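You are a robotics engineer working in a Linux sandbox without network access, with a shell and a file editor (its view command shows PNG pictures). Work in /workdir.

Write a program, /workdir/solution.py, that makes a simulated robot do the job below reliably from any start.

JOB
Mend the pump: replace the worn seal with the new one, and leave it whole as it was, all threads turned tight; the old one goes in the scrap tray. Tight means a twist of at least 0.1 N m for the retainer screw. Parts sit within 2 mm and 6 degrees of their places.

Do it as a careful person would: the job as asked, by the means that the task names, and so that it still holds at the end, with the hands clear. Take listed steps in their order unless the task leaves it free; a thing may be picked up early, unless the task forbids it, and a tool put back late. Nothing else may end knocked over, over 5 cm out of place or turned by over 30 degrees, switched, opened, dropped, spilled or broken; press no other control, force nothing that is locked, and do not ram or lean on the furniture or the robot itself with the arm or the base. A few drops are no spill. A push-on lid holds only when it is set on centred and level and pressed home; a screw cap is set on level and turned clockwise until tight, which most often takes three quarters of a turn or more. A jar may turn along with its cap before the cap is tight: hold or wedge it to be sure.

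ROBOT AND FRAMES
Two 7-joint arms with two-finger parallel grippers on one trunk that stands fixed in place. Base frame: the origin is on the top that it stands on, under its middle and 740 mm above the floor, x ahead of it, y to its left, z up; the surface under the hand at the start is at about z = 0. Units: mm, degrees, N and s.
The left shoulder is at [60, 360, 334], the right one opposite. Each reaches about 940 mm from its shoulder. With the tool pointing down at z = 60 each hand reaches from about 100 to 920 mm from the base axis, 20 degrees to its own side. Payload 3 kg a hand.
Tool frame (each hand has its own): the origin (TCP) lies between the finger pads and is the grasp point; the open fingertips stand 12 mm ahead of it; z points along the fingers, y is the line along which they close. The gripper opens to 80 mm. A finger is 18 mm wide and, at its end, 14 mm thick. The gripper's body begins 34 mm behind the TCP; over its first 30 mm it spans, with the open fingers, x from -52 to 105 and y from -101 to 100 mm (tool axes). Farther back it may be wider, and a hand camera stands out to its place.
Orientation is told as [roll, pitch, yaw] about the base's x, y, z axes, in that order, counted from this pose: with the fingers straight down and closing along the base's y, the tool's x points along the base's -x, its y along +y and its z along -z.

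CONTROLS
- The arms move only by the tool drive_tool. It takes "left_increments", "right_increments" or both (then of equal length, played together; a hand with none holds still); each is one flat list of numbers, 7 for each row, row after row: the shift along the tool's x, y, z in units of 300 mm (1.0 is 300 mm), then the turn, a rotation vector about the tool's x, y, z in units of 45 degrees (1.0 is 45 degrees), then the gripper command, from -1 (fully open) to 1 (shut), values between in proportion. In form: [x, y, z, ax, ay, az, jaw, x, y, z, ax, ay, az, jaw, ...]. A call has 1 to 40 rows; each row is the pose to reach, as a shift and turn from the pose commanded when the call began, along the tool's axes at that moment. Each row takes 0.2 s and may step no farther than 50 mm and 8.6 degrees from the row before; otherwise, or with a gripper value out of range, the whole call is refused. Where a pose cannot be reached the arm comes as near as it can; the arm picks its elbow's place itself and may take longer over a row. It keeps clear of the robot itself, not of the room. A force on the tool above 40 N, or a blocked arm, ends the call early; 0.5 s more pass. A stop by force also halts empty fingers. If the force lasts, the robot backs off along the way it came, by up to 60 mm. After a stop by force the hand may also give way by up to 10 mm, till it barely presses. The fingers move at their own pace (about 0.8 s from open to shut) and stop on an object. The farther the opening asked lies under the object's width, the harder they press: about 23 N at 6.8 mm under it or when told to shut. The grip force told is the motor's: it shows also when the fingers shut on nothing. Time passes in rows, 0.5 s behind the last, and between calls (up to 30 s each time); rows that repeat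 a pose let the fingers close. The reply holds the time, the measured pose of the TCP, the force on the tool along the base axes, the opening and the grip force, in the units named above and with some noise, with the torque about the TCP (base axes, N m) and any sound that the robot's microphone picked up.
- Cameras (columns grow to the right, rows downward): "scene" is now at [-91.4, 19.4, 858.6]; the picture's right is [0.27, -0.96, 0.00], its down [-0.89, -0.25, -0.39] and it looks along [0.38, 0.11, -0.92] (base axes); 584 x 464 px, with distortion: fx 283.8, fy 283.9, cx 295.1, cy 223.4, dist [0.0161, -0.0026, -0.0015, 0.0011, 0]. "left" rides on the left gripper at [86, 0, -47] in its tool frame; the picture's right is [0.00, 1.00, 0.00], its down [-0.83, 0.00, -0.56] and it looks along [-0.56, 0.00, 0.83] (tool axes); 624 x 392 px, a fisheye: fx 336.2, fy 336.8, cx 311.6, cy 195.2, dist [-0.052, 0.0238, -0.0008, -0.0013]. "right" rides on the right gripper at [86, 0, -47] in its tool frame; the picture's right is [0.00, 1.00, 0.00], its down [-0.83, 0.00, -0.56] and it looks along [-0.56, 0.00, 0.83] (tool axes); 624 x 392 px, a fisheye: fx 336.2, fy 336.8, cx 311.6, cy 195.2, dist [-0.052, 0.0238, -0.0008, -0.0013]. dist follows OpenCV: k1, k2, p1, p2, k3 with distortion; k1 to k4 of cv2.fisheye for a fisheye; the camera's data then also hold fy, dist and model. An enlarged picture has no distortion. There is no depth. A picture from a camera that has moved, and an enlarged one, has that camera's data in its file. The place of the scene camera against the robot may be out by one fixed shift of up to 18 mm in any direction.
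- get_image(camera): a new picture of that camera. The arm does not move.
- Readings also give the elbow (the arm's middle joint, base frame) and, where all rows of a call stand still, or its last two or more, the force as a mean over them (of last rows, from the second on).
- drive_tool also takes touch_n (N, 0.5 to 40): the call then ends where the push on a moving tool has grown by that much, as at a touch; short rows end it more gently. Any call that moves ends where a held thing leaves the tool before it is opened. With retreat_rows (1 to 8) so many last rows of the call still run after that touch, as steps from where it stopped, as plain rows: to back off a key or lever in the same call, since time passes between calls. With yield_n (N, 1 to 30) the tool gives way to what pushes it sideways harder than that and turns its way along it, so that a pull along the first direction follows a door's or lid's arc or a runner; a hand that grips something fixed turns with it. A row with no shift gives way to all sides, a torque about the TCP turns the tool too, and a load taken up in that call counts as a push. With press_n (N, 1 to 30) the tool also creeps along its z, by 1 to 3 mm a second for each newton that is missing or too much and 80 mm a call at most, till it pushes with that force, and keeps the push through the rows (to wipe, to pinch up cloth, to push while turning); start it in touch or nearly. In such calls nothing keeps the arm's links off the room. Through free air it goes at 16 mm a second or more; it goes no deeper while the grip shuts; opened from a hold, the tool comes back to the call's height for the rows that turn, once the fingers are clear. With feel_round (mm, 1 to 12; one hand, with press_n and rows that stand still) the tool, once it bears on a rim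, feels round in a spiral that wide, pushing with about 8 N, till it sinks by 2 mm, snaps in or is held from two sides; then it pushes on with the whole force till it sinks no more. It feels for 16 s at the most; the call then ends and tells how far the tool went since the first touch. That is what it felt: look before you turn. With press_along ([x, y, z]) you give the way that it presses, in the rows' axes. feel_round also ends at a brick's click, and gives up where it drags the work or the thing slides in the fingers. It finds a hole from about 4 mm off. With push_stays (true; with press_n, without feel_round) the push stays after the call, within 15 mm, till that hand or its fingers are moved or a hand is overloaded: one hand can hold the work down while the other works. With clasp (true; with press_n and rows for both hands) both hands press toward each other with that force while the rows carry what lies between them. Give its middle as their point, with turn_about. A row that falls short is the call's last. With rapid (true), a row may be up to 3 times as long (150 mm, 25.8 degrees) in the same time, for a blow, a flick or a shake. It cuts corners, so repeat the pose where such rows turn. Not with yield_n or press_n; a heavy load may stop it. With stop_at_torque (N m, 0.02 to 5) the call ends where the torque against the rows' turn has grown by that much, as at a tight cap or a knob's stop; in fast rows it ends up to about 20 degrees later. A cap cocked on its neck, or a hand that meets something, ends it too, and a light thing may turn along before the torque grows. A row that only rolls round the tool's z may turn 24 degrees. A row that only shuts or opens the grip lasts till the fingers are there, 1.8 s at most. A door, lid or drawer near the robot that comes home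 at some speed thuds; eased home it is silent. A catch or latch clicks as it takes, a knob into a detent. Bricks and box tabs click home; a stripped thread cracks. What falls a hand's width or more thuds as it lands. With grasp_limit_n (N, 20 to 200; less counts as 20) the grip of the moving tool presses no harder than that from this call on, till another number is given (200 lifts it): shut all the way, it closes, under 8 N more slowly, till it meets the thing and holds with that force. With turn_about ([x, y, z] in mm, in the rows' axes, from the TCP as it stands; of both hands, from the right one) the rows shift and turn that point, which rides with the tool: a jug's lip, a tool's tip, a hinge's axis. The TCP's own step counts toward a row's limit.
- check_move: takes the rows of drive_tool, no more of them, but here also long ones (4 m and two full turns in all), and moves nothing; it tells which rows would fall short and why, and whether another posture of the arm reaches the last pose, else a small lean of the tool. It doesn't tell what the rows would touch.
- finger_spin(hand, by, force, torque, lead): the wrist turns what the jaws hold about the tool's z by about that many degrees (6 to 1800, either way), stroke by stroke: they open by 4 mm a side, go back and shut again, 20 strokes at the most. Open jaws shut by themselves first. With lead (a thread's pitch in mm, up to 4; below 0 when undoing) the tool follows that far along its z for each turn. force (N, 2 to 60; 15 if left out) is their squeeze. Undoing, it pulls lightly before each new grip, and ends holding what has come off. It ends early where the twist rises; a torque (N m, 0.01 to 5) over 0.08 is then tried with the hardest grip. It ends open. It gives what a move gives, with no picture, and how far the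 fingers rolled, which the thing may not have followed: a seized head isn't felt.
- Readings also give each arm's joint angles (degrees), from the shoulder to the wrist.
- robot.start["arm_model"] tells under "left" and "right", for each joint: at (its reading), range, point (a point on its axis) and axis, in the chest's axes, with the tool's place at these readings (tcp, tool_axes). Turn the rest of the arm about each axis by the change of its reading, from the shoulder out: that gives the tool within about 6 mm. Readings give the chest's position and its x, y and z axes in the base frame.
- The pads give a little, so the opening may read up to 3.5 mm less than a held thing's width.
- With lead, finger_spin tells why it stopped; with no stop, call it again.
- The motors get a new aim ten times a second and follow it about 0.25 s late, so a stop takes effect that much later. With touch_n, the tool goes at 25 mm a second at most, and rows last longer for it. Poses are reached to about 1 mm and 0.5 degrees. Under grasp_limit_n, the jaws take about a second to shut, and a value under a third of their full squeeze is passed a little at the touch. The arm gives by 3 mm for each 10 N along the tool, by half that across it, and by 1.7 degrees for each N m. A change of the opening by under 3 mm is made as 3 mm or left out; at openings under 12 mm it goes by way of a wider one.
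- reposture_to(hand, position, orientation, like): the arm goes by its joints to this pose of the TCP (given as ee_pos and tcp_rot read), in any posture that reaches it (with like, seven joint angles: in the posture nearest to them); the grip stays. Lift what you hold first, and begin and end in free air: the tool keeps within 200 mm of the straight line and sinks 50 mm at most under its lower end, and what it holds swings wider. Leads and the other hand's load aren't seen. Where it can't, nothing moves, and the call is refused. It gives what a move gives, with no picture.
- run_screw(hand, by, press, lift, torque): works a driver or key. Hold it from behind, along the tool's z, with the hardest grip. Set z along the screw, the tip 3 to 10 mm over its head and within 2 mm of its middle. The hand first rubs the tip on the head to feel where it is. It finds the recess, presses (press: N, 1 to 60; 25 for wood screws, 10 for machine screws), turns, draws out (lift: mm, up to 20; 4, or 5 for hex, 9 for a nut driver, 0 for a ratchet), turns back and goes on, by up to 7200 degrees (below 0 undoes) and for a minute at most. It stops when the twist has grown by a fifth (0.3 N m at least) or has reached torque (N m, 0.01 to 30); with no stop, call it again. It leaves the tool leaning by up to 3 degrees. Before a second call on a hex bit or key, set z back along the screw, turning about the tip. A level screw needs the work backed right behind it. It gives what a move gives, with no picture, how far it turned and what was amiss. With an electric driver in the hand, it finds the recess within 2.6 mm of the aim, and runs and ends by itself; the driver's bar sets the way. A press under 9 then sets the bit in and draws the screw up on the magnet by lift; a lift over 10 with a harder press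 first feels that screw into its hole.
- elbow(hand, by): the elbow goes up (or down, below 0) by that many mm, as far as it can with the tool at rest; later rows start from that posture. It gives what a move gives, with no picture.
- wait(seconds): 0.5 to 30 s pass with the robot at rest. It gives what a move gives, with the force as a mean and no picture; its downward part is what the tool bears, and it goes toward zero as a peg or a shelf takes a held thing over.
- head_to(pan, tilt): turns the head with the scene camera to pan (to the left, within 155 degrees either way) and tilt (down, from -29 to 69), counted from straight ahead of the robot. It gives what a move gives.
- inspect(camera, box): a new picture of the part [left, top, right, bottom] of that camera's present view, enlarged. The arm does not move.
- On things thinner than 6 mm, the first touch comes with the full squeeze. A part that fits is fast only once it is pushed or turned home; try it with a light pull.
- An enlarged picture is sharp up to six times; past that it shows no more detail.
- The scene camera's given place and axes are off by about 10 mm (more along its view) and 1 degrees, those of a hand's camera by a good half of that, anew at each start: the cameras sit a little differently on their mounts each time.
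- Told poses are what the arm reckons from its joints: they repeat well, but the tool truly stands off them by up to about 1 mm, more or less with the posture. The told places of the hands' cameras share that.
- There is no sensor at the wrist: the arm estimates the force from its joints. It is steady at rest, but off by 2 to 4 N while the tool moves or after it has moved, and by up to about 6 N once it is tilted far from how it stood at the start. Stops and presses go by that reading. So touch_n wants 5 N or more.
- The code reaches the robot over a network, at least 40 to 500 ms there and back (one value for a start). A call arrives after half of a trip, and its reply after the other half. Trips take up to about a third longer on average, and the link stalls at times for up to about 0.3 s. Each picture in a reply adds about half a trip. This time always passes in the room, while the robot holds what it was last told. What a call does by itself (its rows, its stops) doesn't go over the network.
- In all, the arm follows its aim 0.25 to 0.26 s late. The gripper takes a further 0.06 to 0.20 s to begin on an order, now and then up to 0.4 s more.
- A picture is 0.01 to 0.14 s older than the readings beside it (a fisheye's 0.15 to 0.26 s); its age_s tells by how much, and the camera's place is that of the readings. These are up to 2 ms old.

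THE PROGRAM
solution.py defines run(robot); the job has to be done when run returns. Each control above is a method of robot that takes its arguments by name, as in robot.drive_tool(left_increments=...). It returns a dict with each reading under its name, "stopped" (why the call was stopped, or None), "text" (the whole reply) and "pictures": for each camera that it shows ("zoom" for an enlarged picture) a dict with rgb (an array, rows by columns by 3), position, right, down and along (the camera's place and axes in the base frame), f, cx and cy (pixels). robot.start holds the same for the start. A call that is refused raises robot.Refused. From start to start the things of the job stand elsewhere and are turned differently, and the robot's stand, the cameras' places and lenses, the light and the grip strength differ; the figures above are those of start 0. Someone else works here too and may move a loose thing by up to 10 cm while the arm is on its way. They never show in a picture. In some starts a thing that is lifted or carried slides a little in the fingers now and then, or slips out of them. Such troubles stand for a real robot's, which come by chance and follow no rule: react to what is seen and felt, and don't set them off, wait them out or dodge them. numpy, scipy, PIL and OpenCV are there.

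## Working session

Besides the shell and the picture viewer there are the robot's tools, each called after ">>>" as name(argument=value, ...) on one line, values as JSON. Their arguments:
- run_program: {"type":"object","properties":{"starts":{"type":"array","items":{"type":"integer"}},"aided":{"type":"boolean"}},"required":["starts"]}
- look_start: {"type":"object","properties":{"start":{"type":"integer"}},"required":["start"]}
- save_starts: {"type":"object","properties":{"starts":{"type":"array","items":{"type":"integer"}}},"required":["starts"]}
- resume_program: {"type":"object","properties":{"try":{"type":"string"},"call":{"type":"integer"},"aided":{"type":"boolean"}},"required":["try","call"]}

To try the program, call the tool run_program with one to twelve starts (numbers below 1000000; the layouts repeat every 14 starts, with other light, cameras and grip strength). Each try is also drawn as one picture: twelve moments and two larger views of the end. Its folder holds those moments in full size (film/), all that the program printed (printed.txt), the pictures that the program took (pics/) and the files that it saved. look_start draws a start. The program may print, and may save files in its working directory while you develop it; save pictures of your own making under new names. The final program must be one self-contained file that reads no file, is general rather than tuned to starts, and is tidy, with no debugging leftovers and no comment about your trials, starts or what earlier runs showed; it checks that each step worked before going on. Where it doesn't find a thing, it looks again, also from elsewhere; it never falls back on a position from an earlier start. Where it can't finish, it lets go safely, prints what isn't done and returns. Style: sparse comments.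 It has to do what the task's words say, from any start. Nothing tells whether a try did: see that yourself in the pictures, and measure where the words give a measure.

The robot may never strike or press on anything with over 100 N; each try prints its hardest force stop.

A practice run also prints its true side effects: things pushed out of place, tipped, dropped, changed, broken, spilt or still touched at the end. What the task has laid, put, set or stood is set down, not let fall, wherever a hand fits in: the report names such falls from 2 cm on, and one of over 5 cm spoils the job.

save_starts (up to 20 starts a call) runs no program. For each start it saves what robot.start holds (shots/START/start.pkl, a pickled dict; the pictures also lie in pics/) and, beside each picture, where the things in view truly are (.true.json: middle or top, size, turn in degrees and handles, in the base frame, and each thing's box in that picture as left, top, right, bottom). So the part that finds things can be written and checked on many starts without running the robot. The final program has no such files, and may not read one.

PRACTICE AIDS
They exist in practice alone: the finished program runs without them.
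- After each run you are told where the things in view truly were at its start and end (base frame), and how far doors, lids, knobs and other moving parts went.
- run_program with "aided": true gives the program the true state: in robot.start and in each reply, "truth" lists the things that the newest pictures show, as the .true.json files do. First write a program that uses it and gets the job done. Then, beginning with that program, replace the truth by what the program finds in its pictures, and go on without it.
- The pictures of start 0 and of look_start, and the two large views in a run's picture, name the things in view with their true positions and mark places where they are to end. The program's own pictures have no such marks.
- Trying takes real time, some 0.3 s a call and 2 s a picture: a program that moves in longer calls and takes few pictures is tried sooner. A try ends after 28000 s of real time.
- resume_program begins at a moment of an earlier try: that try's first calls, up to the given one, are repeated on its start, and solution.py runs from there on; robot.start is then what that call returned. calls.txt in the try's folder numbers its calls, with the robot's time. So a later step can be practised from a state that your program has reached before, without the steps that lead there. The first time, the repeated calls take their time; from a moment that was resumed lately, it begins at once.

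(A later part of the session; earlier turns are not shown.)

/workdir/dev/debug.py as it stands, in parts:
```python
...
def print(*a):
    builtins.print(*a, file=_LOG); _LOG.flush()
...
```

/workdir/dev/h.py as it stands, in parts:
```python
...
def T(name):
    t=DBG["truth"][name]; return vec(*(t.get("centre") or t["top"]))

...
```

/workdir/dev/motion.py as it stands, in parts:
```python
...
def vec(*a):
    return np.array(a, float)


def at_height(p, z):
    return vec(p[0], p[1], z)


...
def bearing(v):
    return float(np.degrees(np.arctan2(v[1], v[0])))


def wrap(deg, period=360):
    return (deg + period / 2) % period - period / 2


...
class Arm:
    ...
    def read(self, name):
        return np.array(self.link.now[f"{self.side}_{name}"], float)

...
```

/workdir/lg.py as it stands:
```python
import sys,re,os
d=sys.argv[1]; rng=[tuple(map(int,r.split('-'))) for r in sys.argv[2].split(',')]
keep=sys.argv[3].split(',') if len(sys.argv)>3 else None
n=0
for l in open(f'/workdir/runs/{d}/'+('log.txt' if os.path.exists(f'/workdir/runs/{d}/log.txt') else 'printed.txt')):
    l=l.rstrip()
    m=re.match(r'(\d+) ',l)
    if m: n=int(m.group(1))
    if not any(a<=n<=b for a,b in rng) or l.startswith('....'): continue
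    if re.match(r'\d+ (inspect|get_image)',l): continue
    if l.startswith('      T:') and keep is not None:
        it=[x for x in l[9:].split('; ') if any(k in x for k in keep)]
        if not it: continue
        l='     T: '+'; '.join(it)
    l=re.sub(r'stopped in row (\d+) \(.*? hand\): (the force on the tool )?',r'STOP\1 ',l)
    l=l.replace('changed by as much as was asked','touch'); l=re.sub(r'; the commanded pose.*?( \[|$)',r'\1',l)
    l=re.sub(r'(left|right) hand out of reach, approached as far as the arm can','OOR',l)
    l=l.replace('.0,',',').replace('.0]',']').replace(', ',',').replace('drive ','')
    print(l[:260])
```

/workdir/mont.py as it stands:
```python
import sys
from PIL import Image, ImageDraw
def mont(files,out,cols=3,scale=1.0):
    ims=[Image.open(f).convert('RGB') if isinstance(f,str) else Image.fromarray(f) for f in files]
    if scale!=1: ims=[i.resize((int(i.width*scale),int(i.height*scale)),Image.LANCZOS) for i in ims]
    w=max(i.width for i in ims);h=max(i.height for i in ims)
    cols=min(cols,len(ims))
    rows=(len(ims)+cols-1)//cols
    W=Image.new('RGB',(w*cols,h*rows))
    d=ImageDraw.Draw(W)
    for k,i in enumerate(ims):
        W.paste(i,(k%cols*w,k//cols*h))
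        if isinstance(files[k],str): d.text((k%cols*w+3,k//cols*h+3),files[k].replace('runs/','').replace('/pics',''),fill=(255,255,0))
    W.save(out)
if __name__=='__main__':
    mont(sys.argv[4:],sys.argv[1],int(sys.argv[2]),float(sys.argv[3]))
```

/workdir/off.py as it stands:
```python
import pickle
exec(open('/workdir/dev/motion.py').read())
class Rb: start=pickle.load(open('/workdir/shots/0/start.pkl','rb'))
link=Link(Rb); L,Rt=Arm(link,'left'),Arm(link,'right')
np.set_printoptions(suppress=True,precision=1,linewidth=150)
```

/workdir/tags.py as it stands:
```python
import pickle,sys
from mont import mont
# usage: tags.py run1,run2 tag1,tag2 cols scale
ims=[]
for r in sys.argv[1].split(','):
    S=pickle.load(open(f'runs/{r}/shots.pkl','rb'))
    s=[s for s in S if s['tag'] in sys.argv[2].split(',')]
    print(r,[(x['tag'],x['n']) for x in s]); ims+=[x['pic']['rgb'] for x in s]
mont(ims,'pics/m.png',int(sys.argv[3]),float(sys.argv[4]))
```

>>> run_program(starts=[40,39,101,1002,20003,300004,77,505], aided=true)

```text
start 40: the program ran to its end; ended at 117 s after 71 calls; force stops 0; side effects: rs block power is still touched; picture: runs/017_start40/film.png
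truly, at the start (base frame, mm): new seal middle [200.0, -310.0, 20.0], turned -90.0 degrees; finned cylinder middle [140.0, -90.0, 134.0], turned -90.0 degrees; scrap tray top [200.0, 550.0, 4.0], turned -180.0 degrees; cup seal leaflet middle [404.0, 323.0, 133.0], turned -104.0 degrees
truly, at the end (base frame, mm): new seal middle [200.0, -310.0, 20.0], turned -90.0 degrees; seal retainer middle [307.0, -94.0, 8.0], turned -104.0 degrees; finned cylinder middle [380.0, -220.0, 24.0], turned -90.0 degrees; retainer screw middle [307.0, -95.0, 13.0], turned 176.0 degrees; worn seal middle [140.0, -90.0, 134.0], turned -90.0 degrees; electric cross screwdriver middle [479.0, -421.0, 360.0], turned 125.0 degrees; way bar (green end pushed in: it drives in; red: o middle [474.0, -425.0, 310.0], slid to -5.0 (shut -5.0, open 5.0); electric cross screwdriver shaft middle [477.0, -423.0, 257.0], turned to 5904.8 degrees (shut 0.0, open 360.0); returned twin pump middle [131.0, -30.0, 120.0], turned -90.0 degrees; cross screwdriver middle [-8.0, -177.0, 15.0], turned -75.0 degrees
truly, parts that move: electric cross screwdriver shaft turns from 0 (shut) to 360 (open) degrees: -0 at the start, -0 to 5904.8 on the way, 5904.8 at the end; way bar (green end pushed in: it drives in; red: o slides from -5 (shut) to 5 (open) mm: -5 at the start, -5 to -5 on the way, -5 at the end
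tip offset [  -1.1   -4.1 -192.4]
screw [339.8, (343.4, -0.29, 0), (345.5, -0.13, 0), (345.5, -0.01, 0)] [130.0, 156.0]
ok
!!!! carry stopped 67 stopped in row 6 (left hand): the held thing left the tool; the commanded pose is now the  [  0.   2. 132.]
                               ^^^^^^^^^^^^^^^^^^^^^^
<run_path>.Trouble: carry

start 39: the program ran to its end; ended at 419 s after 251 calls; force stops 0; side effects: none; picture: runs/017_start39/film.png
truly, at the start (base frame, mm): new seal middle [250.0, -310.0, 20.0], turned -90.0 degrees; finned cylinder middle [190.0, -90.0, 134.0], turned -90.0 degrees; cup seal leaflet middle [522.0, 214.0, 133.0], turned -77.0 degrees
truly, at the end (base frame, mm): new seal middle [190.0, -90.0, 134.0], turned -155.0 degrees; seal retainer middle [190.0, -91.0, 139.0], turned -90.0 degrees; finned cylinder middle [369.0, -242.0, 24.0], turned 90.0 degrees; retainer screw middle [190.0, -90.0, 137.0], turned -178.0 degrees; worn seal middle [255.0, 550.0, 8.0], turned 152.0 degrees; scrap tray top [250.0, 553.0, 4.0], turned 180.0 degrees; returned twin pump middle [182.0, -30.0, 120.0], turned -90.0 degrees; cross screwdriver middle [39.0, -181.0, 15.0], turned -83.0 degrees; cup seal leaflet middle [522.0, 214.0, 133.0], turned -77.0 degrees
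truly, parts that move: way bar (green end pushed in: it drives in; red: o slides from -5 (shut) to 5 (open) mm: -5 at the start, -5 to 5 on the way, -5 at the end; electric cross screwdriver shaft turns from 0 (shut) to 360 (open) degrees: 0 at the start, 0 to 5872.2 on the way, 3724.2 at the end
tip offset [  -0.2    0.9 -191.9]
screw [339.5, (343.0, -0.06, 0), (344.8, -0.19, 0), (344.8, -0.19, 0)] [130.0, 156.0]
S1 ok
new [ 0.2 -0.9 -8.4] 1 1.4 [ -1.   0. 134.] 0
ret [ -0.3  -0.3 -13.3] 0 5.6 -0.6 [  0.  -1. 139.] 0
switch 23.6 1 5.0 [-5.1 -2.  -0.3]
tip offset [  -1.2    4.3 -191.4]
screw [345.0, (341.9, -0.16, 0), (338.8, 0.45, 1), (338.8, 0.1, 0)] [124.0, 150.0]
switch 23.5 1 -5.0 [ 4.4 -4.4 -1.5]
driver down 0 [ -0.2   0.8 -63.9]
!!!! carry stopped 247 stopped in row 8 (left hand): the held thing left the tool; the commanded pose is now the  [119. -66.   1.]
                               ^^^^^^^^^^^^^^^^^^^^^^
<run_path>.Trouble: carry

start 101: the program ran to its end; ended at 426 s after 245 calls; force stops 0; side effects: none; picture: runs/017_start101/film.png
truly, at the start (base frame, mm): new seal middle [250.0, -260.0, 20.0], turned -90.0 degrees; finned cylinder middle [190.0, -40.0, 134.0], turned -90.0 degrees; scrap tray top [250.0, 600.0, 4.0], turned -180.0 degrees; cup seal leaflet middle [492.0, 430.0, 133.0], turned -96.0 degrees; electric cross screwdriver middle [211.0, 390.0, 159.0], turned -90.0 degrees; way bar (green end pushed in: it drives in; red: o middle [216.0, 390.0, 108.0], slid to -5.0 (shut -5.0, open 5.0)
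truly, at the end (base frame, mm): finned cylinder middle [190.0, -40.0, 134.0], turned -90.0 degrees; worn seal middle [255.0, 600.0, 8.0], turned 147.0 degrees; scrap tray top [250.0, 600.0, 4.0], turned 180.0 degrees; returned twin pump middle [181.0, 20.0, 120.0], turned -90.0 degrees; cross screwdriver middle [180.0, -251.0, 15.0], turned -89.0 degrees; electric cross screwdriver middle [211.0, 391.0, 159.0], turned -90.0 degrees
truly, parts that move: way bar (green end pushed in: it drives in; red: o slides from -5 (shut) to 5 (open) mm: -5 at the start, -5 to 5 on the way, -5 at the end; electric cross screwdriver shaft turns from 0 (shut) to 360 (open) degrees: -0 at the start, -0 to 5953.3 on the way, 3779.6 at the end
tip offset [  -0.8    0.1 -192.6]
screw [339.6, (343.9, 0.16, 0), (345.5, 0.11, 0), (345.7, 0.15, 0)] [130.0, 156.0]
ok
new [ 0.2  0.9 -9.4] 0 -0.8 [  0.   1. 134.] 0
ret [  0.6  -0.2 -13.3] 1 0.6 [  0.   0. 139.] 0
switch 22.8 1 5.0 [-6.4  3.7  0.3]
tip offset [  -0.6    0.6 -192. ]
screw [346.1, (343.6, 0.04, 0), (340.0, 0.0, 0), (339.5, 0.47, 1), (339.5, 0.39, 0)] [124.0, 150.0]
switch 23.0 1 -5.0 [ 5.6 -0.2 -1.4]
driver down 0 [  0.   -0.4 -63.6]
cyl [ 0.2 -0.4 -7.7] 0 0.2 [  0.   0. 134.] 0

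start 1002: the program ran to its end; ended at 0 s after 1 calls; force stops 0; side effects: none; picture: runs/017_start1002/film.png
truly, at the start (base frame, mm): new seal middle [250.0, -260.0, 20.0], turned -90.0 degrees; finned cylinder middle [190.0, -40.0, 134.0], turned -90.0 degrees; scrap tray top [250.0, 600.0, 4.0], turned -180.0 degrees; cup seal leaflet middle [443.0, 465.0, 133.0], turned -97.0 degrees; electric cross screwdriver middle [211.0, 390.0, 159.0], turned -90.0 degrees
truly, at the end (base frame, mm): new seal middle [250.0, -260.0, 20.0], turned -90.0 degrees; finned cylinder middle [190.0, -40.0, 134.0], turned -90.0 degrees; scrap tray top [250.0, 600.0, 4.0], turned -180.0 degrees; cup seal leaflet middle [443.0, 465.0, 133.0], turned -97.0 degrees; electric cross screwdriver middle [211.0, 390.0, 159.0], turned -90.0 degrees
Refused: -1.0025 is not a number from -1 to 1

start 20003: the program ran to its end; ended at 0 s after 1 calls; force stops 0; side effects: none; picture: runs/017_start20003/film.png
truly, at the start (base frame, mm): new seal middle [250.0, -310.0, 20.0], turned -90.0 degrees; finned cylinder middle [190.0, -90.0, 134.0], turned -90.0 degrees; cup seal leaflet middle [522.0, 214.0, 133.0], turned -77.0 degrees
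truly, at the end (base frame, mm): new seal middle [250.0, -310.0, 20.0], turned -90.0 degrees; finned cylinder middle [190.0, -90.0, 134.0], turned -90.0 degrees; cup seal leaflet middle [522.0, 214.0, 133.0], turned -77.0 degrees
Refused: -1.0025 is not a number from -1 to 1

start 300004: the program ran to its end; ended at 0 s after 1 calls; force stops 0; side effects: none; picture: runs/017_start300004/film.png
truly, at the start (base frame, mm): new seal middle [200.0, -310.0, 20.0], turned -90.0 degrees; finned cylinder middle [140.0, -90.0, 134.0], turned -90.0 degrees; cup seal leaflet middle [404.0, 323.0, 133.0], turned -104.0 degrees; electric cross screwdriver middle [199.0, 333.0, 159.0], turned -101.0 degrees
truly, at the end (base frame, mm): new seal middle [200.0, -310.0, 20.0], turned -90.0 degrees; finned cylinder middle [140.0, -90.0, 134.0], turned -90.0 degrees; cup seal leaflet middle [404.0, 323.0, 133.0], turned -104.0 degrees; electric cross screwdriver middle [199.0, 333.0, 159.0], turned -101.0 degrees
Refused: -1.0025 is not a number from -1 to 1

start 77: the program ran to its end; ended at 448 s after 277 calls; force stops 1, the hardest at 40 N; side effects: none; picture: runs/017_start77/film.png
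truly, at the start (base frame, mm): new seal middle [250.0, -260.0, 20.0], turned -90.0 degrees; finned cylinder middle [190.0, -40.0, 134.0], turned -90.0 degrees; scrap tray top [250.0, 600.0, 4.0], turned -180.0 degrees; cup seal leaflet middle [454.0, 336.0, 133.0], turned -80.0 degrees; electric cross screwdriver middle [211.0, 390.0, 159.0], turned -90.0 degrees
truly, at the end (base frame, mm): finned cylinder middle [190.0, -40.0, 135.0], turned -90.0 degrees; worn seal middle [257.0, 601.0, 8.0], turned 148.0 degrees; scrap tray top [250.0, 602.0, 4.0], turned 180.0 degrees; returned twin pump middle [181.0, 20.0, 120.0], turned -90.0 degrees; cross screwdriver middle [93.0, -195.0, 15.0], turned -69.0 degrees; electric cross screwdriver middle [211.0, 389.0, 159.0], turned -90.0 degrees
truly, parts that move: way bar (green end pushed in: it drives in; red: o slides from -5 (shut) to 5 (open) mm: -5 at the start, -5 to 5 on the way, -5 at the end; electric cross screwdriver shaft turns from 0 (shut) to 360 (open) degrees: -0 at the start, -0 to 5240.7 on the way, 2969.8 at the end
tip offset [   0.8    1.1 -192.5]
screw [340.3, (342.6, -0.04, 0), (345.3, -0.07, 0), (345.3, 0.03, 0)] [130.0, 156.0]
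S1 S0 S0 ok
new [-0.5  0.5 -9.2] 0 -1.0 [  0.   0. 134.] 0
ret [  0.4  -0.5 -13. ] 0 0.8 [  0.   0. 139.] 0
switch 22.6 1 5.0 [-5.2 -0.4 -1. ]
tip offset [  -1.4    3.3 -192. ]
screw [348.7, (344.5, 0.09, 0), (341.4, 0.17, 0), (339.3, 0.73, 1), (339.2, 0.4, 0)] [125.0, 151.0]
switch 23.9 1 -5.0 [ 5.6 -3.6 -1.6]
driver down 2 [ -0.1  -1.3 -63.6]
cyl [ 0.  -0.2 -7.2] 1 1.8 1.4 [  0.   0. 135.] 0

start 505: the program ran to its end; ended at 0 s after 1 calls; force stops 0; side effects: none; picture: runs/017_start505/film.png
truly, at the start (base frame, mm): new seal middle [250.0, -260.0, 20.0], turned -90.0 degrees; finned cylinder middle [190.0, -40.0, 134.0], turned -90.0 degrees; cup seal leaflet middle [497.0, 444.0, 133.0], turned -79.0 degrees; electric cross screwdriver middle [211.0, 390.0, 159.0], turned -90.0 degrees
truly, at the end (base frame, mm): new seal middle [250.0, -260.0, 20.0], turned -90.0 degrees; finned cylinder middle [190.0, -40.0, 134.0], turned -90.0 degrees; cup seal leaflet middle [497.0, 444.0, 133.0], turned -79.0 degrees; electric cross screwdriver middle [211.0, 390.0, 159.0], turned -90.0 degrees
Refused: -1.0025 is not a number from -1 to 1
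```

```bash
cd /workdir && python3 lg.py 017_start40 62-71 "retainer" | cut -c1-200; python3 lg.py 017_start39 241-251 "finned" | cut -c1-200;  python3 lg.py 017_start77 160-277 "finned,retainer scr,electric" | grep -A3 -B2 -E "passed|press_n|touch_n" | sed 's/ q \[[^]]*\]//' | cut -c1-180; python3 tags.py 017_start40,017_start39 lost 3 0.8
```

```text
63 l 111.3 [140,-90.3,169] [-0.2,-0.1,119.7] F [-0.8,-1.3,-1.9] Tz -0.09 g 25.3 22.0 q [69,1,11,145,-1,34,-160]
     T: seal retainer ([140,-90,156],-90,1); retainer screw ([140,-91,155],-125,1)
ok
65 l 113.0 [140.1,-90.1,191.2] [-0.2,-0.1,119.7] F [0.5,-0.6,-0.9] Tz -0.17 g 25.3 22.3 q [69,-2,11,145,0,38,-161]
     T: seal retainer ([140,-90,178],-90,1); retainer screw ([140,-91,177],-125,1)
67 l 115.0 [290.4,-108.5,163.2] [-0.1,0.1,120.4] F [-1.6,1.1,0.3] Tz -0.04 g 0.0 0.6 q [59,11,5,133,-2,36,-175]  STOP6 the held thing left the tool ['heard: thud']
     T: seal retainer ([307,-94,8],-104,0); retainer screw ([307,-95,13],176,0)
!!!! carry stopped 67 STOP6 the held thing left the tool [  0.   2. 132.]
Traceback (most recent call last):
  File "solution.py",line 243,in run
    try: main(link,L,Rt)
         ~~~~^^^^^^^^^^^
  File "solution.py",line 338,in main
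    put(RS,21.5,50); zoom(L,RS+UP*10,32,"ret_down")
    ~~~^^^^^^^^^^^^
  File "solution.py",line 281,in put
    over(L,p+UP*(dz+10),R,z)
    ~~~~^^^^^^^^^^^^^^^^^^^^
  File "solution.py",line 258,in over
    ok(a,a.follow([(at_height(a.p,max(z,a.p[2])),a.R),(at_height(p,max(z,p[2])),R),(p,R)]),p)
    ~~^^^^^^^^^^^^^^^^^^^^^^^^^^^^^^^^^^^^^^^^^^^^^^^^^^^^^^^^^^^^^^^^^^^^^^^^^^^^^^^^^^^^^^^
  File "solution.py",line 256,in ok
    say("!!!! carry stopped",DBG["n"],str(s)[:90],np.round(a.p-p)); wide(a,"lost"); link("wait",seconds=1); wide(a,"lost"); wide(a,"lost","scene"); raise Trouble("carry")
                                                                                                                                                    ^^^^^^^^^^^^^^^^^^^^^^
<run_path>.Trouble: carry

                               ^^^^^^^^^^^^^^^^^^^^^^
<run_path>.Trouble: carry

241 l 407.4 [429.9,-223.1,35] [0,0.1,120] F [1.2,-0.8,0.2] Tz 0.03 g 74.9 0.0 q [58,48,0,91,0,40,-183]
242 l 408.5 [429.9,-223.3,31.2] [0,0.1,120] F [1.9,-0.6,0.7] Tz 0.08 g 74.9 0.0 q [58,49,0,91,0,40,-182]
243 l 410.3 [429.7,-223.4,31.1] [0.1,0.1,120] F [2,-0.4,0.9] Tz 0.07 g 56.9 23.4 q [58,49,0,91,0,40,-183] {'grasp_limit_n': 200}
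244 l 412.3 [430.3,-222.8,40.9] [0.1,0.1,120] F [1.7,-0.9,-1.7] Tz -0.1 g 56.9 22.9 q [58,48,0,92,0,40,-182]
     T: finned cylinde ([430,-223,34],-87,0)
245 l 413.9 [430.2,-222.8,61] [0.1,0.1,120] F [2.8,-0.4,-1.7] Tz -0.15 g 56.9 23.0 q [58,46,-1,92,1,42,-183]
     T: finned cylinde ([430,-223,54],-87,0)
247 l 416.4 [308.8,-156.3,200.8] [0.1,-0.2,120] F [0.9,-1.6,-0.4] Tz -0.06 g 0.0 16.3 q [62,14,3,121,-1,45,-175]  STOP8 the held thing left the tool ['heard: thud']
     T: finned cylinde ([369,-242,24],90,180)
!!!! carry stopped 247 STOP8 the held thing left the tool [119. -66.   1.]
Traceback (most recent call last):
  File "solution.py",line 243,in run
    try: main(link,L,Rt)
         ~~~~^^^^^^^^^^^
  File "solution.py",line 398,in main
    fit("finned cylinder",134,7,41,80,"cyl",55)
    ~~~^^^^^^^^^^^^^^^^^^^^^^^^^^^^^^^^^^^^^^^^
  File "solution.py",line 355,in fit
    over(L,C+UP*(zc+dz+clear+18),R,200); zoom(L,L.p-UP*(dz+10),rad,tag+"_over")
    ~~~~^^^^^^^^^^^^^^^^^^^^^^^^^^^^^^^
  File "solution.py",line 258,in over
    ok(a,a.follow([(at_height(a.p,max(z,a.p[2])),a.R),(at_height(p,max(z,p[2])),R),(p,R)]),p)
    ~~^^^^^^^^^^^^^^^^^^^^^^^^^^^^^^^^^^^^^^^^^^^^^^^^^^^^^^^^^^^^^^^^^^^^^^^^^^^^^^^^^^^^^^^
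  File "solution.py",line 256,in ok
    say("!!!! carry stopped",DBG["n"],str(s)[:90],np.round(a.p-p)); wide(a,"lost"); link("wait",seconds=1); wide(a,"lost"); wide(a,"lost","scene"); raise Trouble("carry")
                                                                                                                                                    ^^^^^^^^^^^^^^^^^^^^^^
<run_path>.Trouble: carry

                               ^^^^^^^^^^^^^^^^^^^^^^
<run_path>.Trouble: carry

167 l 251.9 [190.6,-40.3,164.5] [0,0,120] F [0.2,-0.1,0.5] Tz -0.04 g 25.2 22.7
     T: retainer screw ([191,-41,150],111,0)
168 l 255.5 [190.1,-40.3,152.6] [0,0,120] F [0,0,1.1] Tz -0.06 g 25.2 23.0 {'touch_n': 6} STOP15 touch
     T: retainer screw ([190,-40,143],115,0)
169 l 256.5 [190.1,-40.3,152.5] [0,0,120] F [0.2,-0.1,0.8] Tz -0.07 g 45.4 0.0
170 l 258.2 [189.8,-39.7,202.7] [0,0,120] F [0.7,-0.1,-0.2] Tz -0.13 g 45.4 0.1
--
184 l 284.5 [389.6,-6,439.5] [0.8,-88.2,-105.8] F [-0.5,-1.4,-0.5] Tz -0.04 g 79.9 0.0
186 l 285.7 [399.7,-8.5,438.7] [-6.2,-87.7,-98.9] F [-0.9,-1.9,-1.4] Tz -0.1 g 79.9 0.1
187 l 288.7 [413.7,-12.4,438.8] [0.9,-88.2,-106.1] F [-5.2,-0.4,-1] Tz -0.15 g 79.9 0.5 {'touch_n': 12}  ['heard: click']
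     T: electric cross ([393,-11,493],75,2)
switch 22.6 1 5.0 [-5.2 -0.4 -1. ]
188 l 290.3 [398.2,-8.1,439.5] [11.7,-87.9,-116.2] F [0.5,-1.5,-1.7] Tz -0.23 g 79.9 0.0
--
201 r 309.5 [191.3,-43.5,351.9] [-0.3,0.3,90.1] F [-0.6,0.5,-0.8] Tz 0.14 g 41.8 29.5
     T: electric cross ([192,-43,312],-180,1)
203 r 311.6 [191.8,-42.9,348.7] [-0.2,0.5,90.1] F [-1,0.9,-1.9] Tz 0.1 g 41.8 28.6 {'touch_n': 6} STOP7 touch
     T: retainer screw ([190,-40,143],101,0); electric cross ([192,-43,309],-180,0)
204 r 314.2 [190.9,-42.7,344.5] [0.4,-0.4,89.6] F [-1.6,0.7,9.6] Tz 0.09 g 41.8 29.3 {'press_n': 14}
     T: retainer screw ([190,-40,141],-141,0); electric cross ([191,-42,305],180,1)
205 r 316.8 [191.4,-42.8,341.4] [0.4,-0.5,89.6] F [-1.7,1.2,8.1] Tz 0.17 g 41.8 29.3 {'press_n': 14}
     T: retainer screw ([190,-40,139],90,0); electric cross ([191,-42,302],180,1)
206 r 319.5 [190.6,-42.6,339.3] [0.1,-0.4,91] F [-3.8,-0.4,10.7] Tz 0.73 g 41.8 29.3 {'press_n': 14}  ['heard: click']
     T: retainer screw ([190,-40,137],12,0); electric cross ([191,-42,300],-179,1)
207 r 322.0 [191.7,-42.6,339.2] [0.4,-0.4,90.3] F [-1.8,0,10.5] Tz 0.4 g 41.8 28.6 {'press_n': 14}
     T: retainer screw ([190,-40,137],11,0); electric cross ([191,-42,300],-180,1)
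209 r 323.9 [191.4,-43.3,340.3] [0.4,-0.4,90.2] F [-1.4,2.8,-16.1] Tz 0.3 g 41.8 28.9
     T: retainer screw ([190,-40,138],11,0); electric cross ([191,-42,301],-180,1)
--
222 l 347.8 [396.4,-7.6,439.7] [1.2,-87.9,-106.3] F [-0.8,-1.1,-0.6] Tz -0.08 g 79.9 0.0
224 l 349.1 [385.5,-4.8,440.2] [1,-87.9,-106.2] F [-0.3,-1.2,-0.1] Tz -0.16 g 79.9 0.0
225 l 352.1 [370.3,0.2,439.8] [-4.2,-87.9,-100.6] F [5.6,-3.6,-1.6] Tz -0.23 g 79.9 0.0 {'touch_n': 12}  ['heard: click']
     T: electric cross ([388,-9,494],75,0)
switch 23.9 1 -5.0 [ 5.6 -3.6 -1.6]
226 l 353.6 [387.2,-5.8,440.1] [7.9,-88.3,-112.9] F [-0.5,-0.7,-0.2] Tz -0.13 g 79.9 0.0
--
239 r 379.6 [210.4,391.1,265.9] [0.2,-0.1,179.8] F [-0.2,1,-0.2] Tz 0.09 g 41.8 28.6
     T: electric cross ([210,391,227],-90,0)
241 r 382.4 [198.2,387.2,234.7] [3,0.4,-178.4] F [0,-0.6,-3.7] Tz -0.13 g 41.8 29.6 {'touch_n': 10} STOP3 passed its limit at 40 N (the readings are from after the ['the left upper
     T: electric cross ([200,385,196],-88,4)
242 r 386.5 [208.8,389.4,202.5] [0.9,0.3,-179.6] F [0.8,1.7,-2.5] Tz 0.02 g 41.8 29.0 {'touch_n': 10} STOP14 the arm was blocked (arm near the other arm) ['the left upper arm leant
     T: electric cross ([210,389,163],-90,2)
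243 r 388.6 [210.7,389.3,198.4] [0.9,-0.3,179.9] F [-0.2,-0.1,-0.6] Tz -0.02 g 41.8 28.7 {'touch_n': 10} STOP4 touch
     T: electric cross ([211,389,159],-90,1)
driver down 2 [ -0.1  -1.3 -63.6]
244 r 389.8 [210.7,389.3,198.4] [0.9,-0.3,179.9] F [0,0,1.3] Tz -0.01 g 79.9 0.1
--
268 l 430.1 [189.9,-39.2,183.4] [0.1,0.1,120.1] F [0.1,0.6,-0.7] Tz -0.09 g 56.9 28.7
     T: finned cylinde ([190,-40,176],-90,0)
269 l 438.7 [189.8,-40,144.9] [-0.3,-0.1,119.8] F [0.2,3,-1.1] Tz -0.12 g 56.9 29.4 {'touch_n': 6}
     T: finned cylinde ([190,-40,137],-90,1)
270 l 439.9 [189.8,-39.9,143] [-0.2,0,120] F [1,0.6,-0.7] Tz -0.1 g 56.9 29.1 {'touch_n': 6} STOP3 touch
     T: finned cylinde ([190,-40,136],-90,1)
272 l 442.6 [190,-39.8,142.6] [0.2,0.4,120] F [-0.4,5.5,10.2] Tz -0.11 g 56.9 28.6 {'press_n': 12}
     T: finned cylinde ([190,-40,135],-90,0)
273 l 444.1 [189.9,-39.7,142.6] [0.2,0.4,120] F [1.2,-0.3,-0.4] Tz 0.0 g 79.9 0.1
274 l 445.9 [189.9,-40.2,187.8] [0.1,0,120] F [1.4,1.3,-0.8] Tz -0.09 g 79.9 0.1
017_start40 [('lost', 68), ('lost', 70), ('lost', 71)]
017_start39 [('lost', 248), ('lost', 250), ('lost', 251)]
```

View /workdir/pics/m.png

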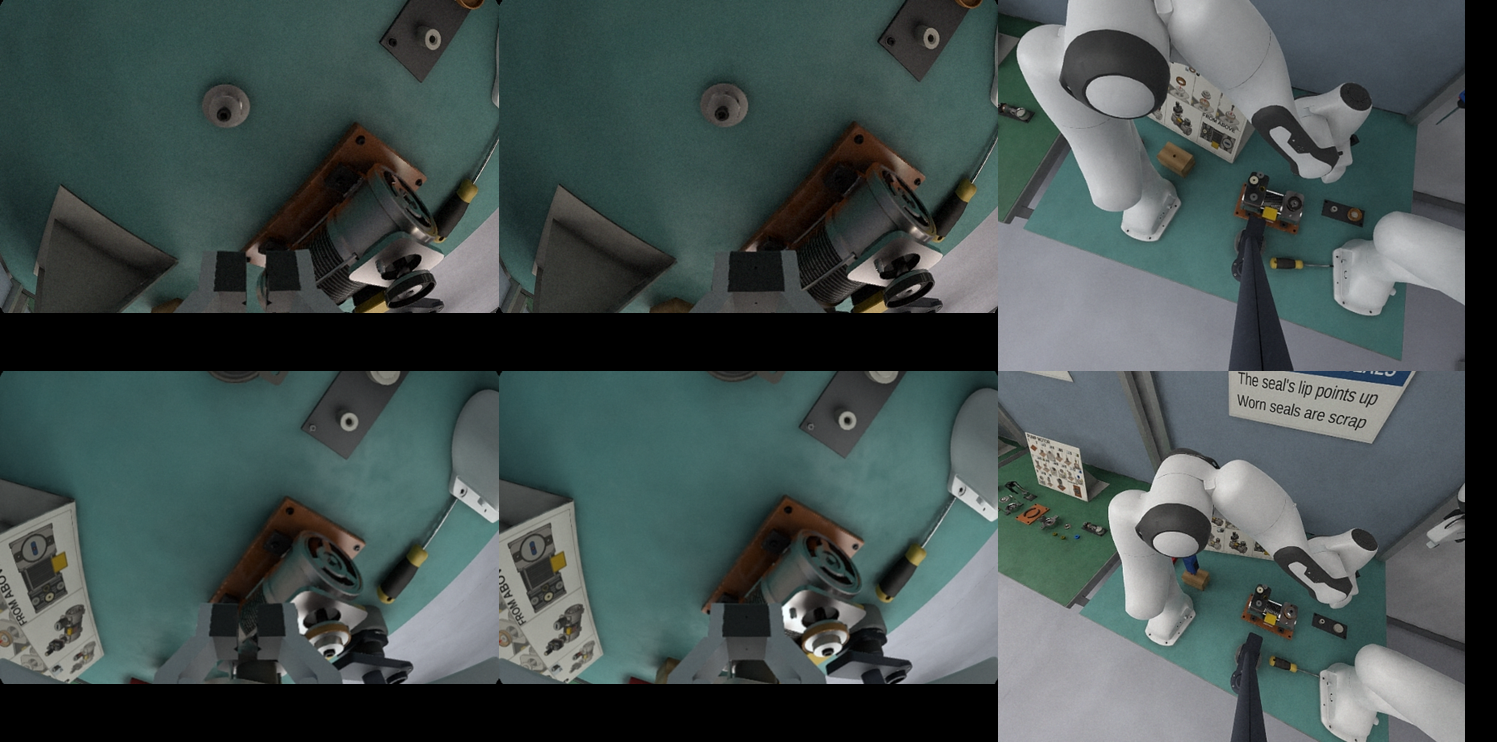

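```bash
cd /workdir && grep -E "^(23[2-9]|24[0-7]) " runs/017_start77/log.txt | cut -c1-480;  python3 lg.py 017_start77 22-36 zzz | cut -c1-170; grep -c "leant" runs/*/log.txt runs/012*/printed.txt | grep -v ":0"
```

```text
232 repos l 364.4 [443.2, 181.6, 462.7] [0.1, -0.5, -24.9] F [0.5, 1.4, 0.8] Tz -0.17 g 79.9 0.1 q [25, -25, 0, 125, 0, 80, 0]   
233 drive l 367.6 [99.1, 350.6, 630.5] [-35.4, 29.9, -69.6] F [-0.4, 1.1, -0.2] Tz 0.02 g 79.9 0.0 q [28, -50, -7, 115, 8, 160, -28]   
234 repos l 368.8 [98.5, 349.7, 628.6] [-35.4, 29.9, -69.6] F [-0.5, 1.0, 0.2] Tz 0.05 g 79.9 0.0 q [15, -50, 0, 115, 0, 160, -45]   
235 drive r 374.2 [270.5, 60.9, 449.8] [-0.3, -0.1, 149.5] F [1.1, -1.3, -1.9] Tz -0.13 g 41.8 29.4 q [67, -17, -3, 119, -1, 77, -85]   
236 drive r 377.4 [208.8, 388.6, 283.0] [0.2, -0.1, -179.7] F [-0.2, -0.4, -3.0] Tz 0.0 g 41.8 29.5 q [77, 46, 3, 57, -2, 77, -101]   
237 inspect right
238 drive r 378.6 [211.4, 390.2, 272.4] [0.2, -0.1, -179.7] F [-0.8, -0.4, 0.4] Tz -0.11 g 41.8 28.6 q [77, 46, 3, 58, -2, 76, -101]   
239 drive r 379.6 [210.4, 391.1, 265.9] [0.2, -0.1, 179.8] F [-0.2, 1.0, -0.2] Tz 0.09 g 41.8 28.6 q [77, 47, 3, 58, -2, 76, -100]   
240 inspect right
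241 drive r 382.4 [198.2, 387.2, 234.7] [3.0, 0.4, -178.4] F [0.0, -0.6, -3.7] Tz -0.13 g 41.8 29.6 q [67, 50, 22, 59, -18, 77, -95] {'touch_n': 10} stopped in row 3 (right hand): the force on the tool passed its limit at 40 N (the readings are from after the ['the left upper arm leant on something, up to 30 N']
242 drive r 386.5 [208.8, 389.4, 202.5] [0.9, 0.3, -179.6] F [0.8, 1.7, -2.5] Tz 0.02 g 41.8 29.0 q [49, 63, 56, 61, -49, 79, -83] {'touch_n': 10} stopped in row 14 (left hand): the arm was blocked (arm near the other arm); the commanded pose is now the mea ['the left upper arm leant on something, up to 6 N']
243 drive r 388.6 [210.7, 389.3, 198.4] [0.9, -0.3, 179.9] F [-0.2, -0.1, -0.6] Tz -0.02 g 41.8 28.7 q [47, 66, 62, 60, -55, 81, -82] {'touch_n': 10} stopped in row 4 (right hand): the force on the tool changed by as much as was asked; the commanded pose now l 
244 drive r 389.8 [210.7, 389.3, 198.4] [0.9, -0.3, 179.9] F [0.0, 0.0, 1.3] Tz -0.01 g 79.9 0.1 q [47, 66, 62, 60, -55, 81, -82]   
245 drive r 392.0 [211.2, 389.5, 277.8] [1.0, -0.3, 179.9] F [0.2, -0.6, -0.5] Tz -0.1 g 79.9 0.0 q [50, 62, 63, 53, -52, 89, -84]   
246 get_image right
247 drive r 393.6 [226.4, 309.7, 320.6] [0.0, 0.0, 179.9] F [-0.9, 1.3, -0.4] Tz 0.08 g 79.9 0.1 q [28, 50, 74, 81, -48, 83, -80]   
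22 l 37.5 [189.3,-40.6,299] [-0.1,0,120.1] F [1.3,0.4,0.1] Tz -0.06 g 79.9 0.0 q [70,-20,2,145,1,55,-168]
23 l 43.1 [182.3,320,595.9] [-30.5,19.2,-79.1] F [0.3,0.3,0.4] Tz -0.07 g 79.9 0.0 q [21,-44,-2,116,0,144,-53]
24 l 44.4 [99.5,350.1,629.2] [-35.5,29.7,-70.3] F [0.2,0,0.4] Tz -0.05 g 79.9 0.1 q [15,-50,0,115,0,160,-45]
25 repos l 45.2 [98.7,349.8,629.1] [-35.5,30.2,-69.8] F [-0.2,-0.1,0.1] Tz -0.09 g 79.9 0.1 q [15,-50,0,115,0,160,-45]
26 r 51.2 [249.5,259.8,330] [0.1,0.1,-179.9] F [-0.7,0.8,2.3] Tz 0.15 g 79.9 0.0 q [58,18,17,95,-6,67,-103]
28 r 53.1 [211,390.2,275.2] [-0.1,-0.2,-180] F [0.4,-0.6,1.3] Tz -0.09 g 79.9 0.0 q [69,47,17,58,-13,77,-96]
30 r 54.1 [210.7,389.9,240.2] [0,0.2,-180] F [0.3,0.1,-0.5] Tz 0.03 g 79.9 0.0 q [68,48,17,62,-13,72,-96]
31 r 57.1 [211.1,390.3,197.6] [0.1,-0.3,-180] F [-0.5,-0.1,2.1] Tz 0.02 g 79.9 0.1 q [47,66,61,61,-54,79,-82]
32 r 58.8 [211.1,390.3,197.9] [0.1,-0.3,-180] F [-0.5,0,2.1] Tz 0.03 g 41.8 29.0 q [47,66,61,61,-54,79,-82] {'grasp_limit_n': 200}
33 r 61.5 [211.2,389.9,277.9] [0.2,-0.3,-180] F [0.4,0.4,-3.7] Tz -0.01 g 41.8 28.9 q [50,61,62,54,-50,87,-84]
35 reposture_to REFUSED it found no way there; nothing moved
36 r 63.3 [226,309.9,299.1] [-0.2,0,-179.9] F [-0.5,0.8,-1.9] Tz -0.01 g 41.8 29.0 q [28,50,71,83,-48,80,-80]
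runs/017_start77/log.txt:2
runs/012_start7/printed.txt:1
```

```bash
cd /workdir && ls runs/017_start77/film | head -20; python3 mont.py pics/m.png 2 1 runs/017_start77/film/*0[12]*.png runs/017_start77/film/*09*.png runs/017_start77/film/*10*.png
```

```text
00_0s.png
01_27s.png
02_57s.png
03_76s.png
04_100s.png
05_128s.png
06_159s.png
07_200s.png
08_249s.png
09_299s.png
10_374s.png
11_448s.png
```

```bash
cd /workdir && python3 mont.py pics/m.png 2 1 runs/017_start77/film/02*.png runs/017_start77/film/10*.png
```

```text
(no output)
```

View /workdir/pics/m.png

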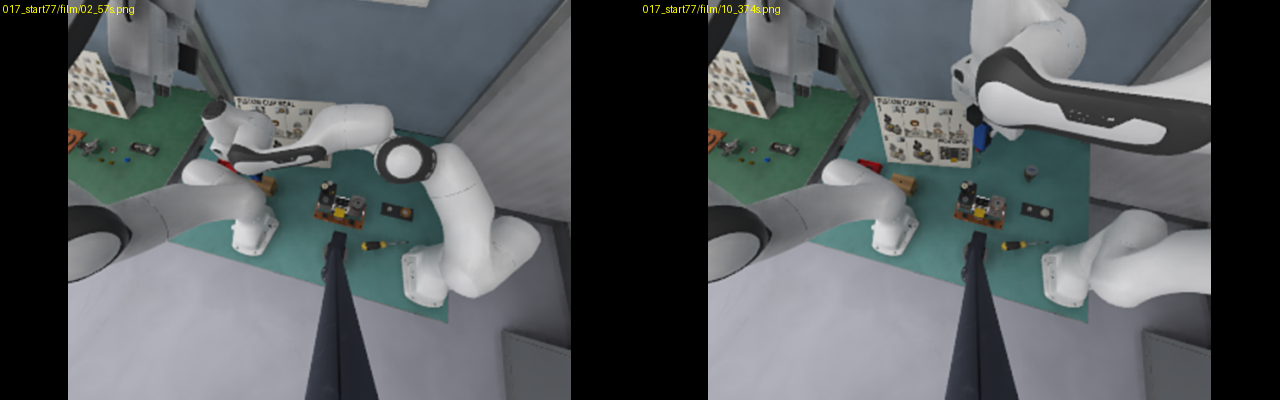

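```bash
cd /workdir && python3 -c "
import pickle
from mont import mont
ims=[]
for r,i in ((0,1),(7,3),(7,8),(11,2),(12,6),(2,7)):
    S=pickle.load(open(f'runs/012_start{r}/shots.pkl','rb')); ims.append(S[i]['pic']['rgb'])
print({k:v for k,v in S[1]['pic'].items() if k!='rgb'}); print({k:v for k,v in S[11]['pic'].items() if k!='rgb'});print({k:v for k,v in S[17]['pic'].items() if k!='rgb'})
mont(ims,'pics/m.png',3,0.9)
"
```

```text
{'position': array([ 115.4, -131.8,  350.8]), 'right': array([-0.5   ,  0.866 , -0.0016]), 'down': array([0.7164, 0.4146, 0.5613]), 'along': array([ 0.4867,  0.2795, -0.8276]), 'f': 1481.1, 'cx': 312.2, 'cy': 606.6, 'age_s': 0.198}
{'position': array([ 232.6, -164.1,  288.7]), 'right': array([-0.8677, -0.497 , -0.0032]), 'down': array([-0.4112,  0.7142,  0.5663]), 'along': array([-0.2791,  0.4927, -0.8242]), 'f': 336.2, 'cx': 311.6, 'cy': 195.2, 'fy': 336.8, 'dist': array([-0.052 ,  0.0238, -0.0008, -0.0013]), 'model': 'fisheye', 'age_s': 0.242}
{'position': array([-90.9,  18.1, 858.6]), 'right': array([ 0.2528, -0.9675,  0.    ]), 'down': array([-0.8894, -0.2324, -0.3937]), 'along': array([ 0.3809,  0.0995, -0.9192]), 'f': 290.9, 'cx': 295.1, 'cy': 223.4, 'fy': 291.0, 'dist': array([ 0.0161, -0.0026, -0.0015,  0.0011,  0.    ]), 'model': 'radial', 'age_s': 0.031}
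```

View /workdir/pics/m.png

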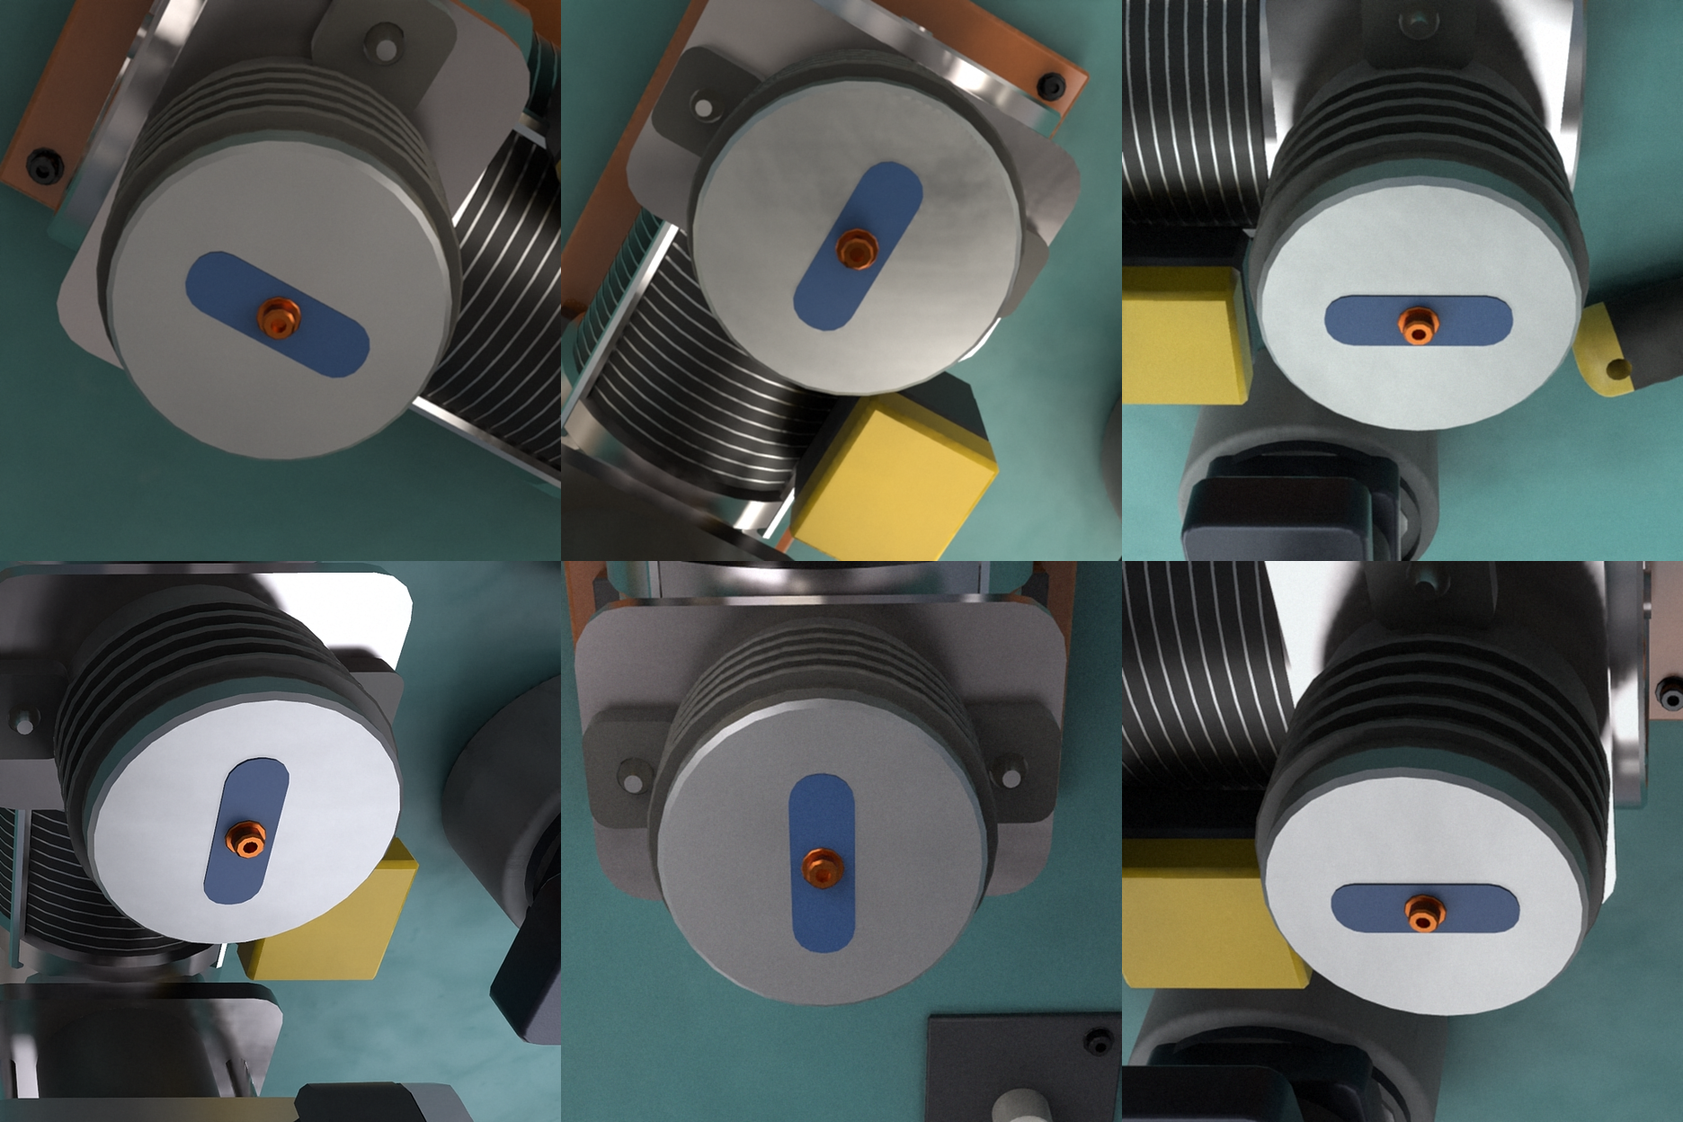

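```bash
cd /workdir && cat > dev/vision.py <<'E'


class View:
    """A picture and its camera; `fix` corrects the camera's place and axes."""

    def __init__(self, picture, fix=np.zeros(6)):
        self.picture = picture
        self.rgb = picture["rgb"].astype(np.float32) / 255 if "rgb" in picture else None
        axes = Rot.from_matrix([picture["right"], picture["down"], picture["along"]]).as_matrix()
        self.eye = picture["position"] + fix[:3] @ axes
        self.axes = Rot.from_rotvec(fix[3:], degrees=True).as_matrix() @ axes
        self.f = vec(picture["f"], picture.get("fy", picture["f"]))
        self.middle = vec(picture["cx"], picture["cy"])

    def project(self, points):
        c = (np.asarray(points, float) - self.eye) @ self.axes.T
        xy = c[..., :2] / np.maximum(c[..., 2:], 1e-3)
        if "dist" in self.picture:
            k, r = self.picture["dist"], np.linalg.norm(xy, axis=-1, keepdims=True) + 1e-9
            t = np.arctan(r) if self.picture.get("model") == "fisheye" else np.minimum(r, 2)
            xy = xy * t / r * (1 + k[0] * t**2 + k[1] * t**4)
        return xy * self.f + self.middle

    def scale(self, point):
        """Pixels to the millimetre."""
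        return self.f[0] / np.linalg.norm(point - self.eye)

    def sees(self, points):
        uv = self.project(points)
        return np.all((uv > 2) & (uv < vec(*self.rgb.shape[1::-1]) - 3), axis=-1)

    def blurred(self, sigma):
        return cv2.GaussianBlur(self.rgb, (0, 0), max(sigma, 0.6))

    def colours(self, points, sigma=1.0):
        return sample(self.blurred(sigma), self.project(points), cv2.BORDER_CONSTANT)

    def plan(self, centre, half, step, R=np.eye(3)):
        """The picture laid out on a plane: its colours and their places."""
        s = np.arange(-half, half + step / 2, step)
        grid = centre + s[:, None, None] * R[:, 0] + s[None, :, None] * R[:, 1]
        return self.colours(grid, 0.5 * step * self.scale(centre)), grid


def sample(image, uv, border=cv2.BORDER_REPLICATE):
    flat = uv.reshape(-1, uv.shape[-2], 2).astype(np.float32)
    return cv2.remap(image, flat, None, cv2.INTER_LINEAR, borderMode=border).reshape(*uv.shape[:-1], -1)


def tinted(rgb, hue, spread, saturation, value=0.06):
    h, s, v = cv2.split(cv2.cvtColor(rgb.reshape(-1, 1, 3), cv2.COLOR_RGB2HSV))
    return ((np.abs(wrap(h - hue)) < spread) & (s > saturation) & (v > value)).reshape(rgb.shape[:-1])


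class Blob:
    """The convex patch that a piece of a mask covers on a plan."""

    def __init__(self, outline, grid):
        hull = cv2.convexHull(outline)
        inside = cv2.fillConvexPoly(np.zeros(grid.shape[:2], np.uint8), hull, 1) > 0
        self.points = grid[inside]
        self.centre = self.points.mean(0)
        self.along = np.linalg.eigh(np.cov(self.points.T))[1][:, -1]
        _, size, turn = cv2.minAreaRect(hull)
        self.width, self.length = (np.sort(size) + 1) * np.linalg.norm(grid[1, 0] - grid[0, 0])
        self.turn = wrap(-turn, 90)


def blobs(mask, grid, close=1):
    mask = cv2.morphologyEx(mask.astype(np.uint8), cv2.MORPH_OPEN, np.ones((3, 3)))
    mask = cv2.morphologyEx(mask, cv2.MORPH_CLOSE, cv2.getStructuringElement(cv2.MORPH_ELLIPSE, (close, close)))
    outlines = cv2.findContours(mask, cv2.RETR_EXTERNAL, cv2.CHAIN_APPROX_SIMPLE)[0]
    return [Blob(outline, grid) for outline in outlines]
E
cat >> off.py <<'E'
exec(open('/workdir/dev/vision.py').read())
from mont import mont
def shots(r): return pickle.load(open(f'/workdir/runs/{r}/shots.pkl','rb'))
def u8(x): return (np.clip(x,0,1)*255).astype(np.uint8)
def TT(s,name):
    t=s['truth'][name]; return vec(*(t.get('centre') or t['top']))
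R12=[f'012_start{k}' for k in (0,1,2,7,11,12)]
E
cat > /tmp/a.py <<'E'
from off import *
np.set_printoptions(precision=2)
def reed(view,near):
    rgb,grid=view.plan(near,36,0.125)
    b=(rgb[...,2]-rgb[...,1])/(rgb[...,2]+rgb[...,1]+0.02)
    c=[x for x in blobs(b>0.09,grid,65) if 22<x.length<40]
    x=min(c,key=lambda x:np.linalg.norm(x.centre-near))
    return x
FIX={}
for r in R12:
    S=shots(r); C=at_height(TT(S[0],'finned cylinder'),154.5)
    for side in ('right','left'):
        ss=[s for s in S if s['tag']=='cal' and s['side']==side]
        vs=[View(s['pic']) for s in ss]; bl=[reed(v,C) for v in vs]
        uv=[v.project(b.centre) for v,b in zip(vs,bl)]
        pics=[{k:v for k,v in s['pic'].items() if k!='rgb'} for s in ss]
        def res(x):
            o=[]
            for p,u in zip(pics,uv):
                v=View(p,x[:6]); o+=list((v.project(x[6:])-u)/v.scale(x[6:]))
            return np.r_[o,x[:3]/4*0.15,x[3:6]/0.5*0.15]
        f=least_squares(res,np.r_[np.zeros(6),C]); FIX[r,side]=f.x[:6]
        print(r,side,f.x[:6],f.x[6:]-C,'res',np.abs(f.fun[:-6]).max().round(2),np.mean([[b.width,b.length] for b in bl],0),[round(wrap(bearing(b.along)-90,180),1) for b in bl])
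print(np.sqrt(np.diag(np.linalg.inv(f.jac.T@f.jac)))*0.15)
pickle.dump(FIX,open('/workdir/dev/fix.pkl','wb'))
E
PYTHONPATH=. python3 /tmp/a.py
```

```text
Traceback (most recent call last):
  File "/tmp/a.py", line 1, in <module>
    from off import *
  File "/workdir/off.py", line 2, in <module>
    exec(open('/workdir/dev/motion.py').read())
    ~~~~^^^^^^^^^^^^^^^^^^^^^^^^^^^^^^^^^^^^^^^
  File "<string>", line 2, in <module>
ModuleNotFoundError: No module named 'cv2'
```

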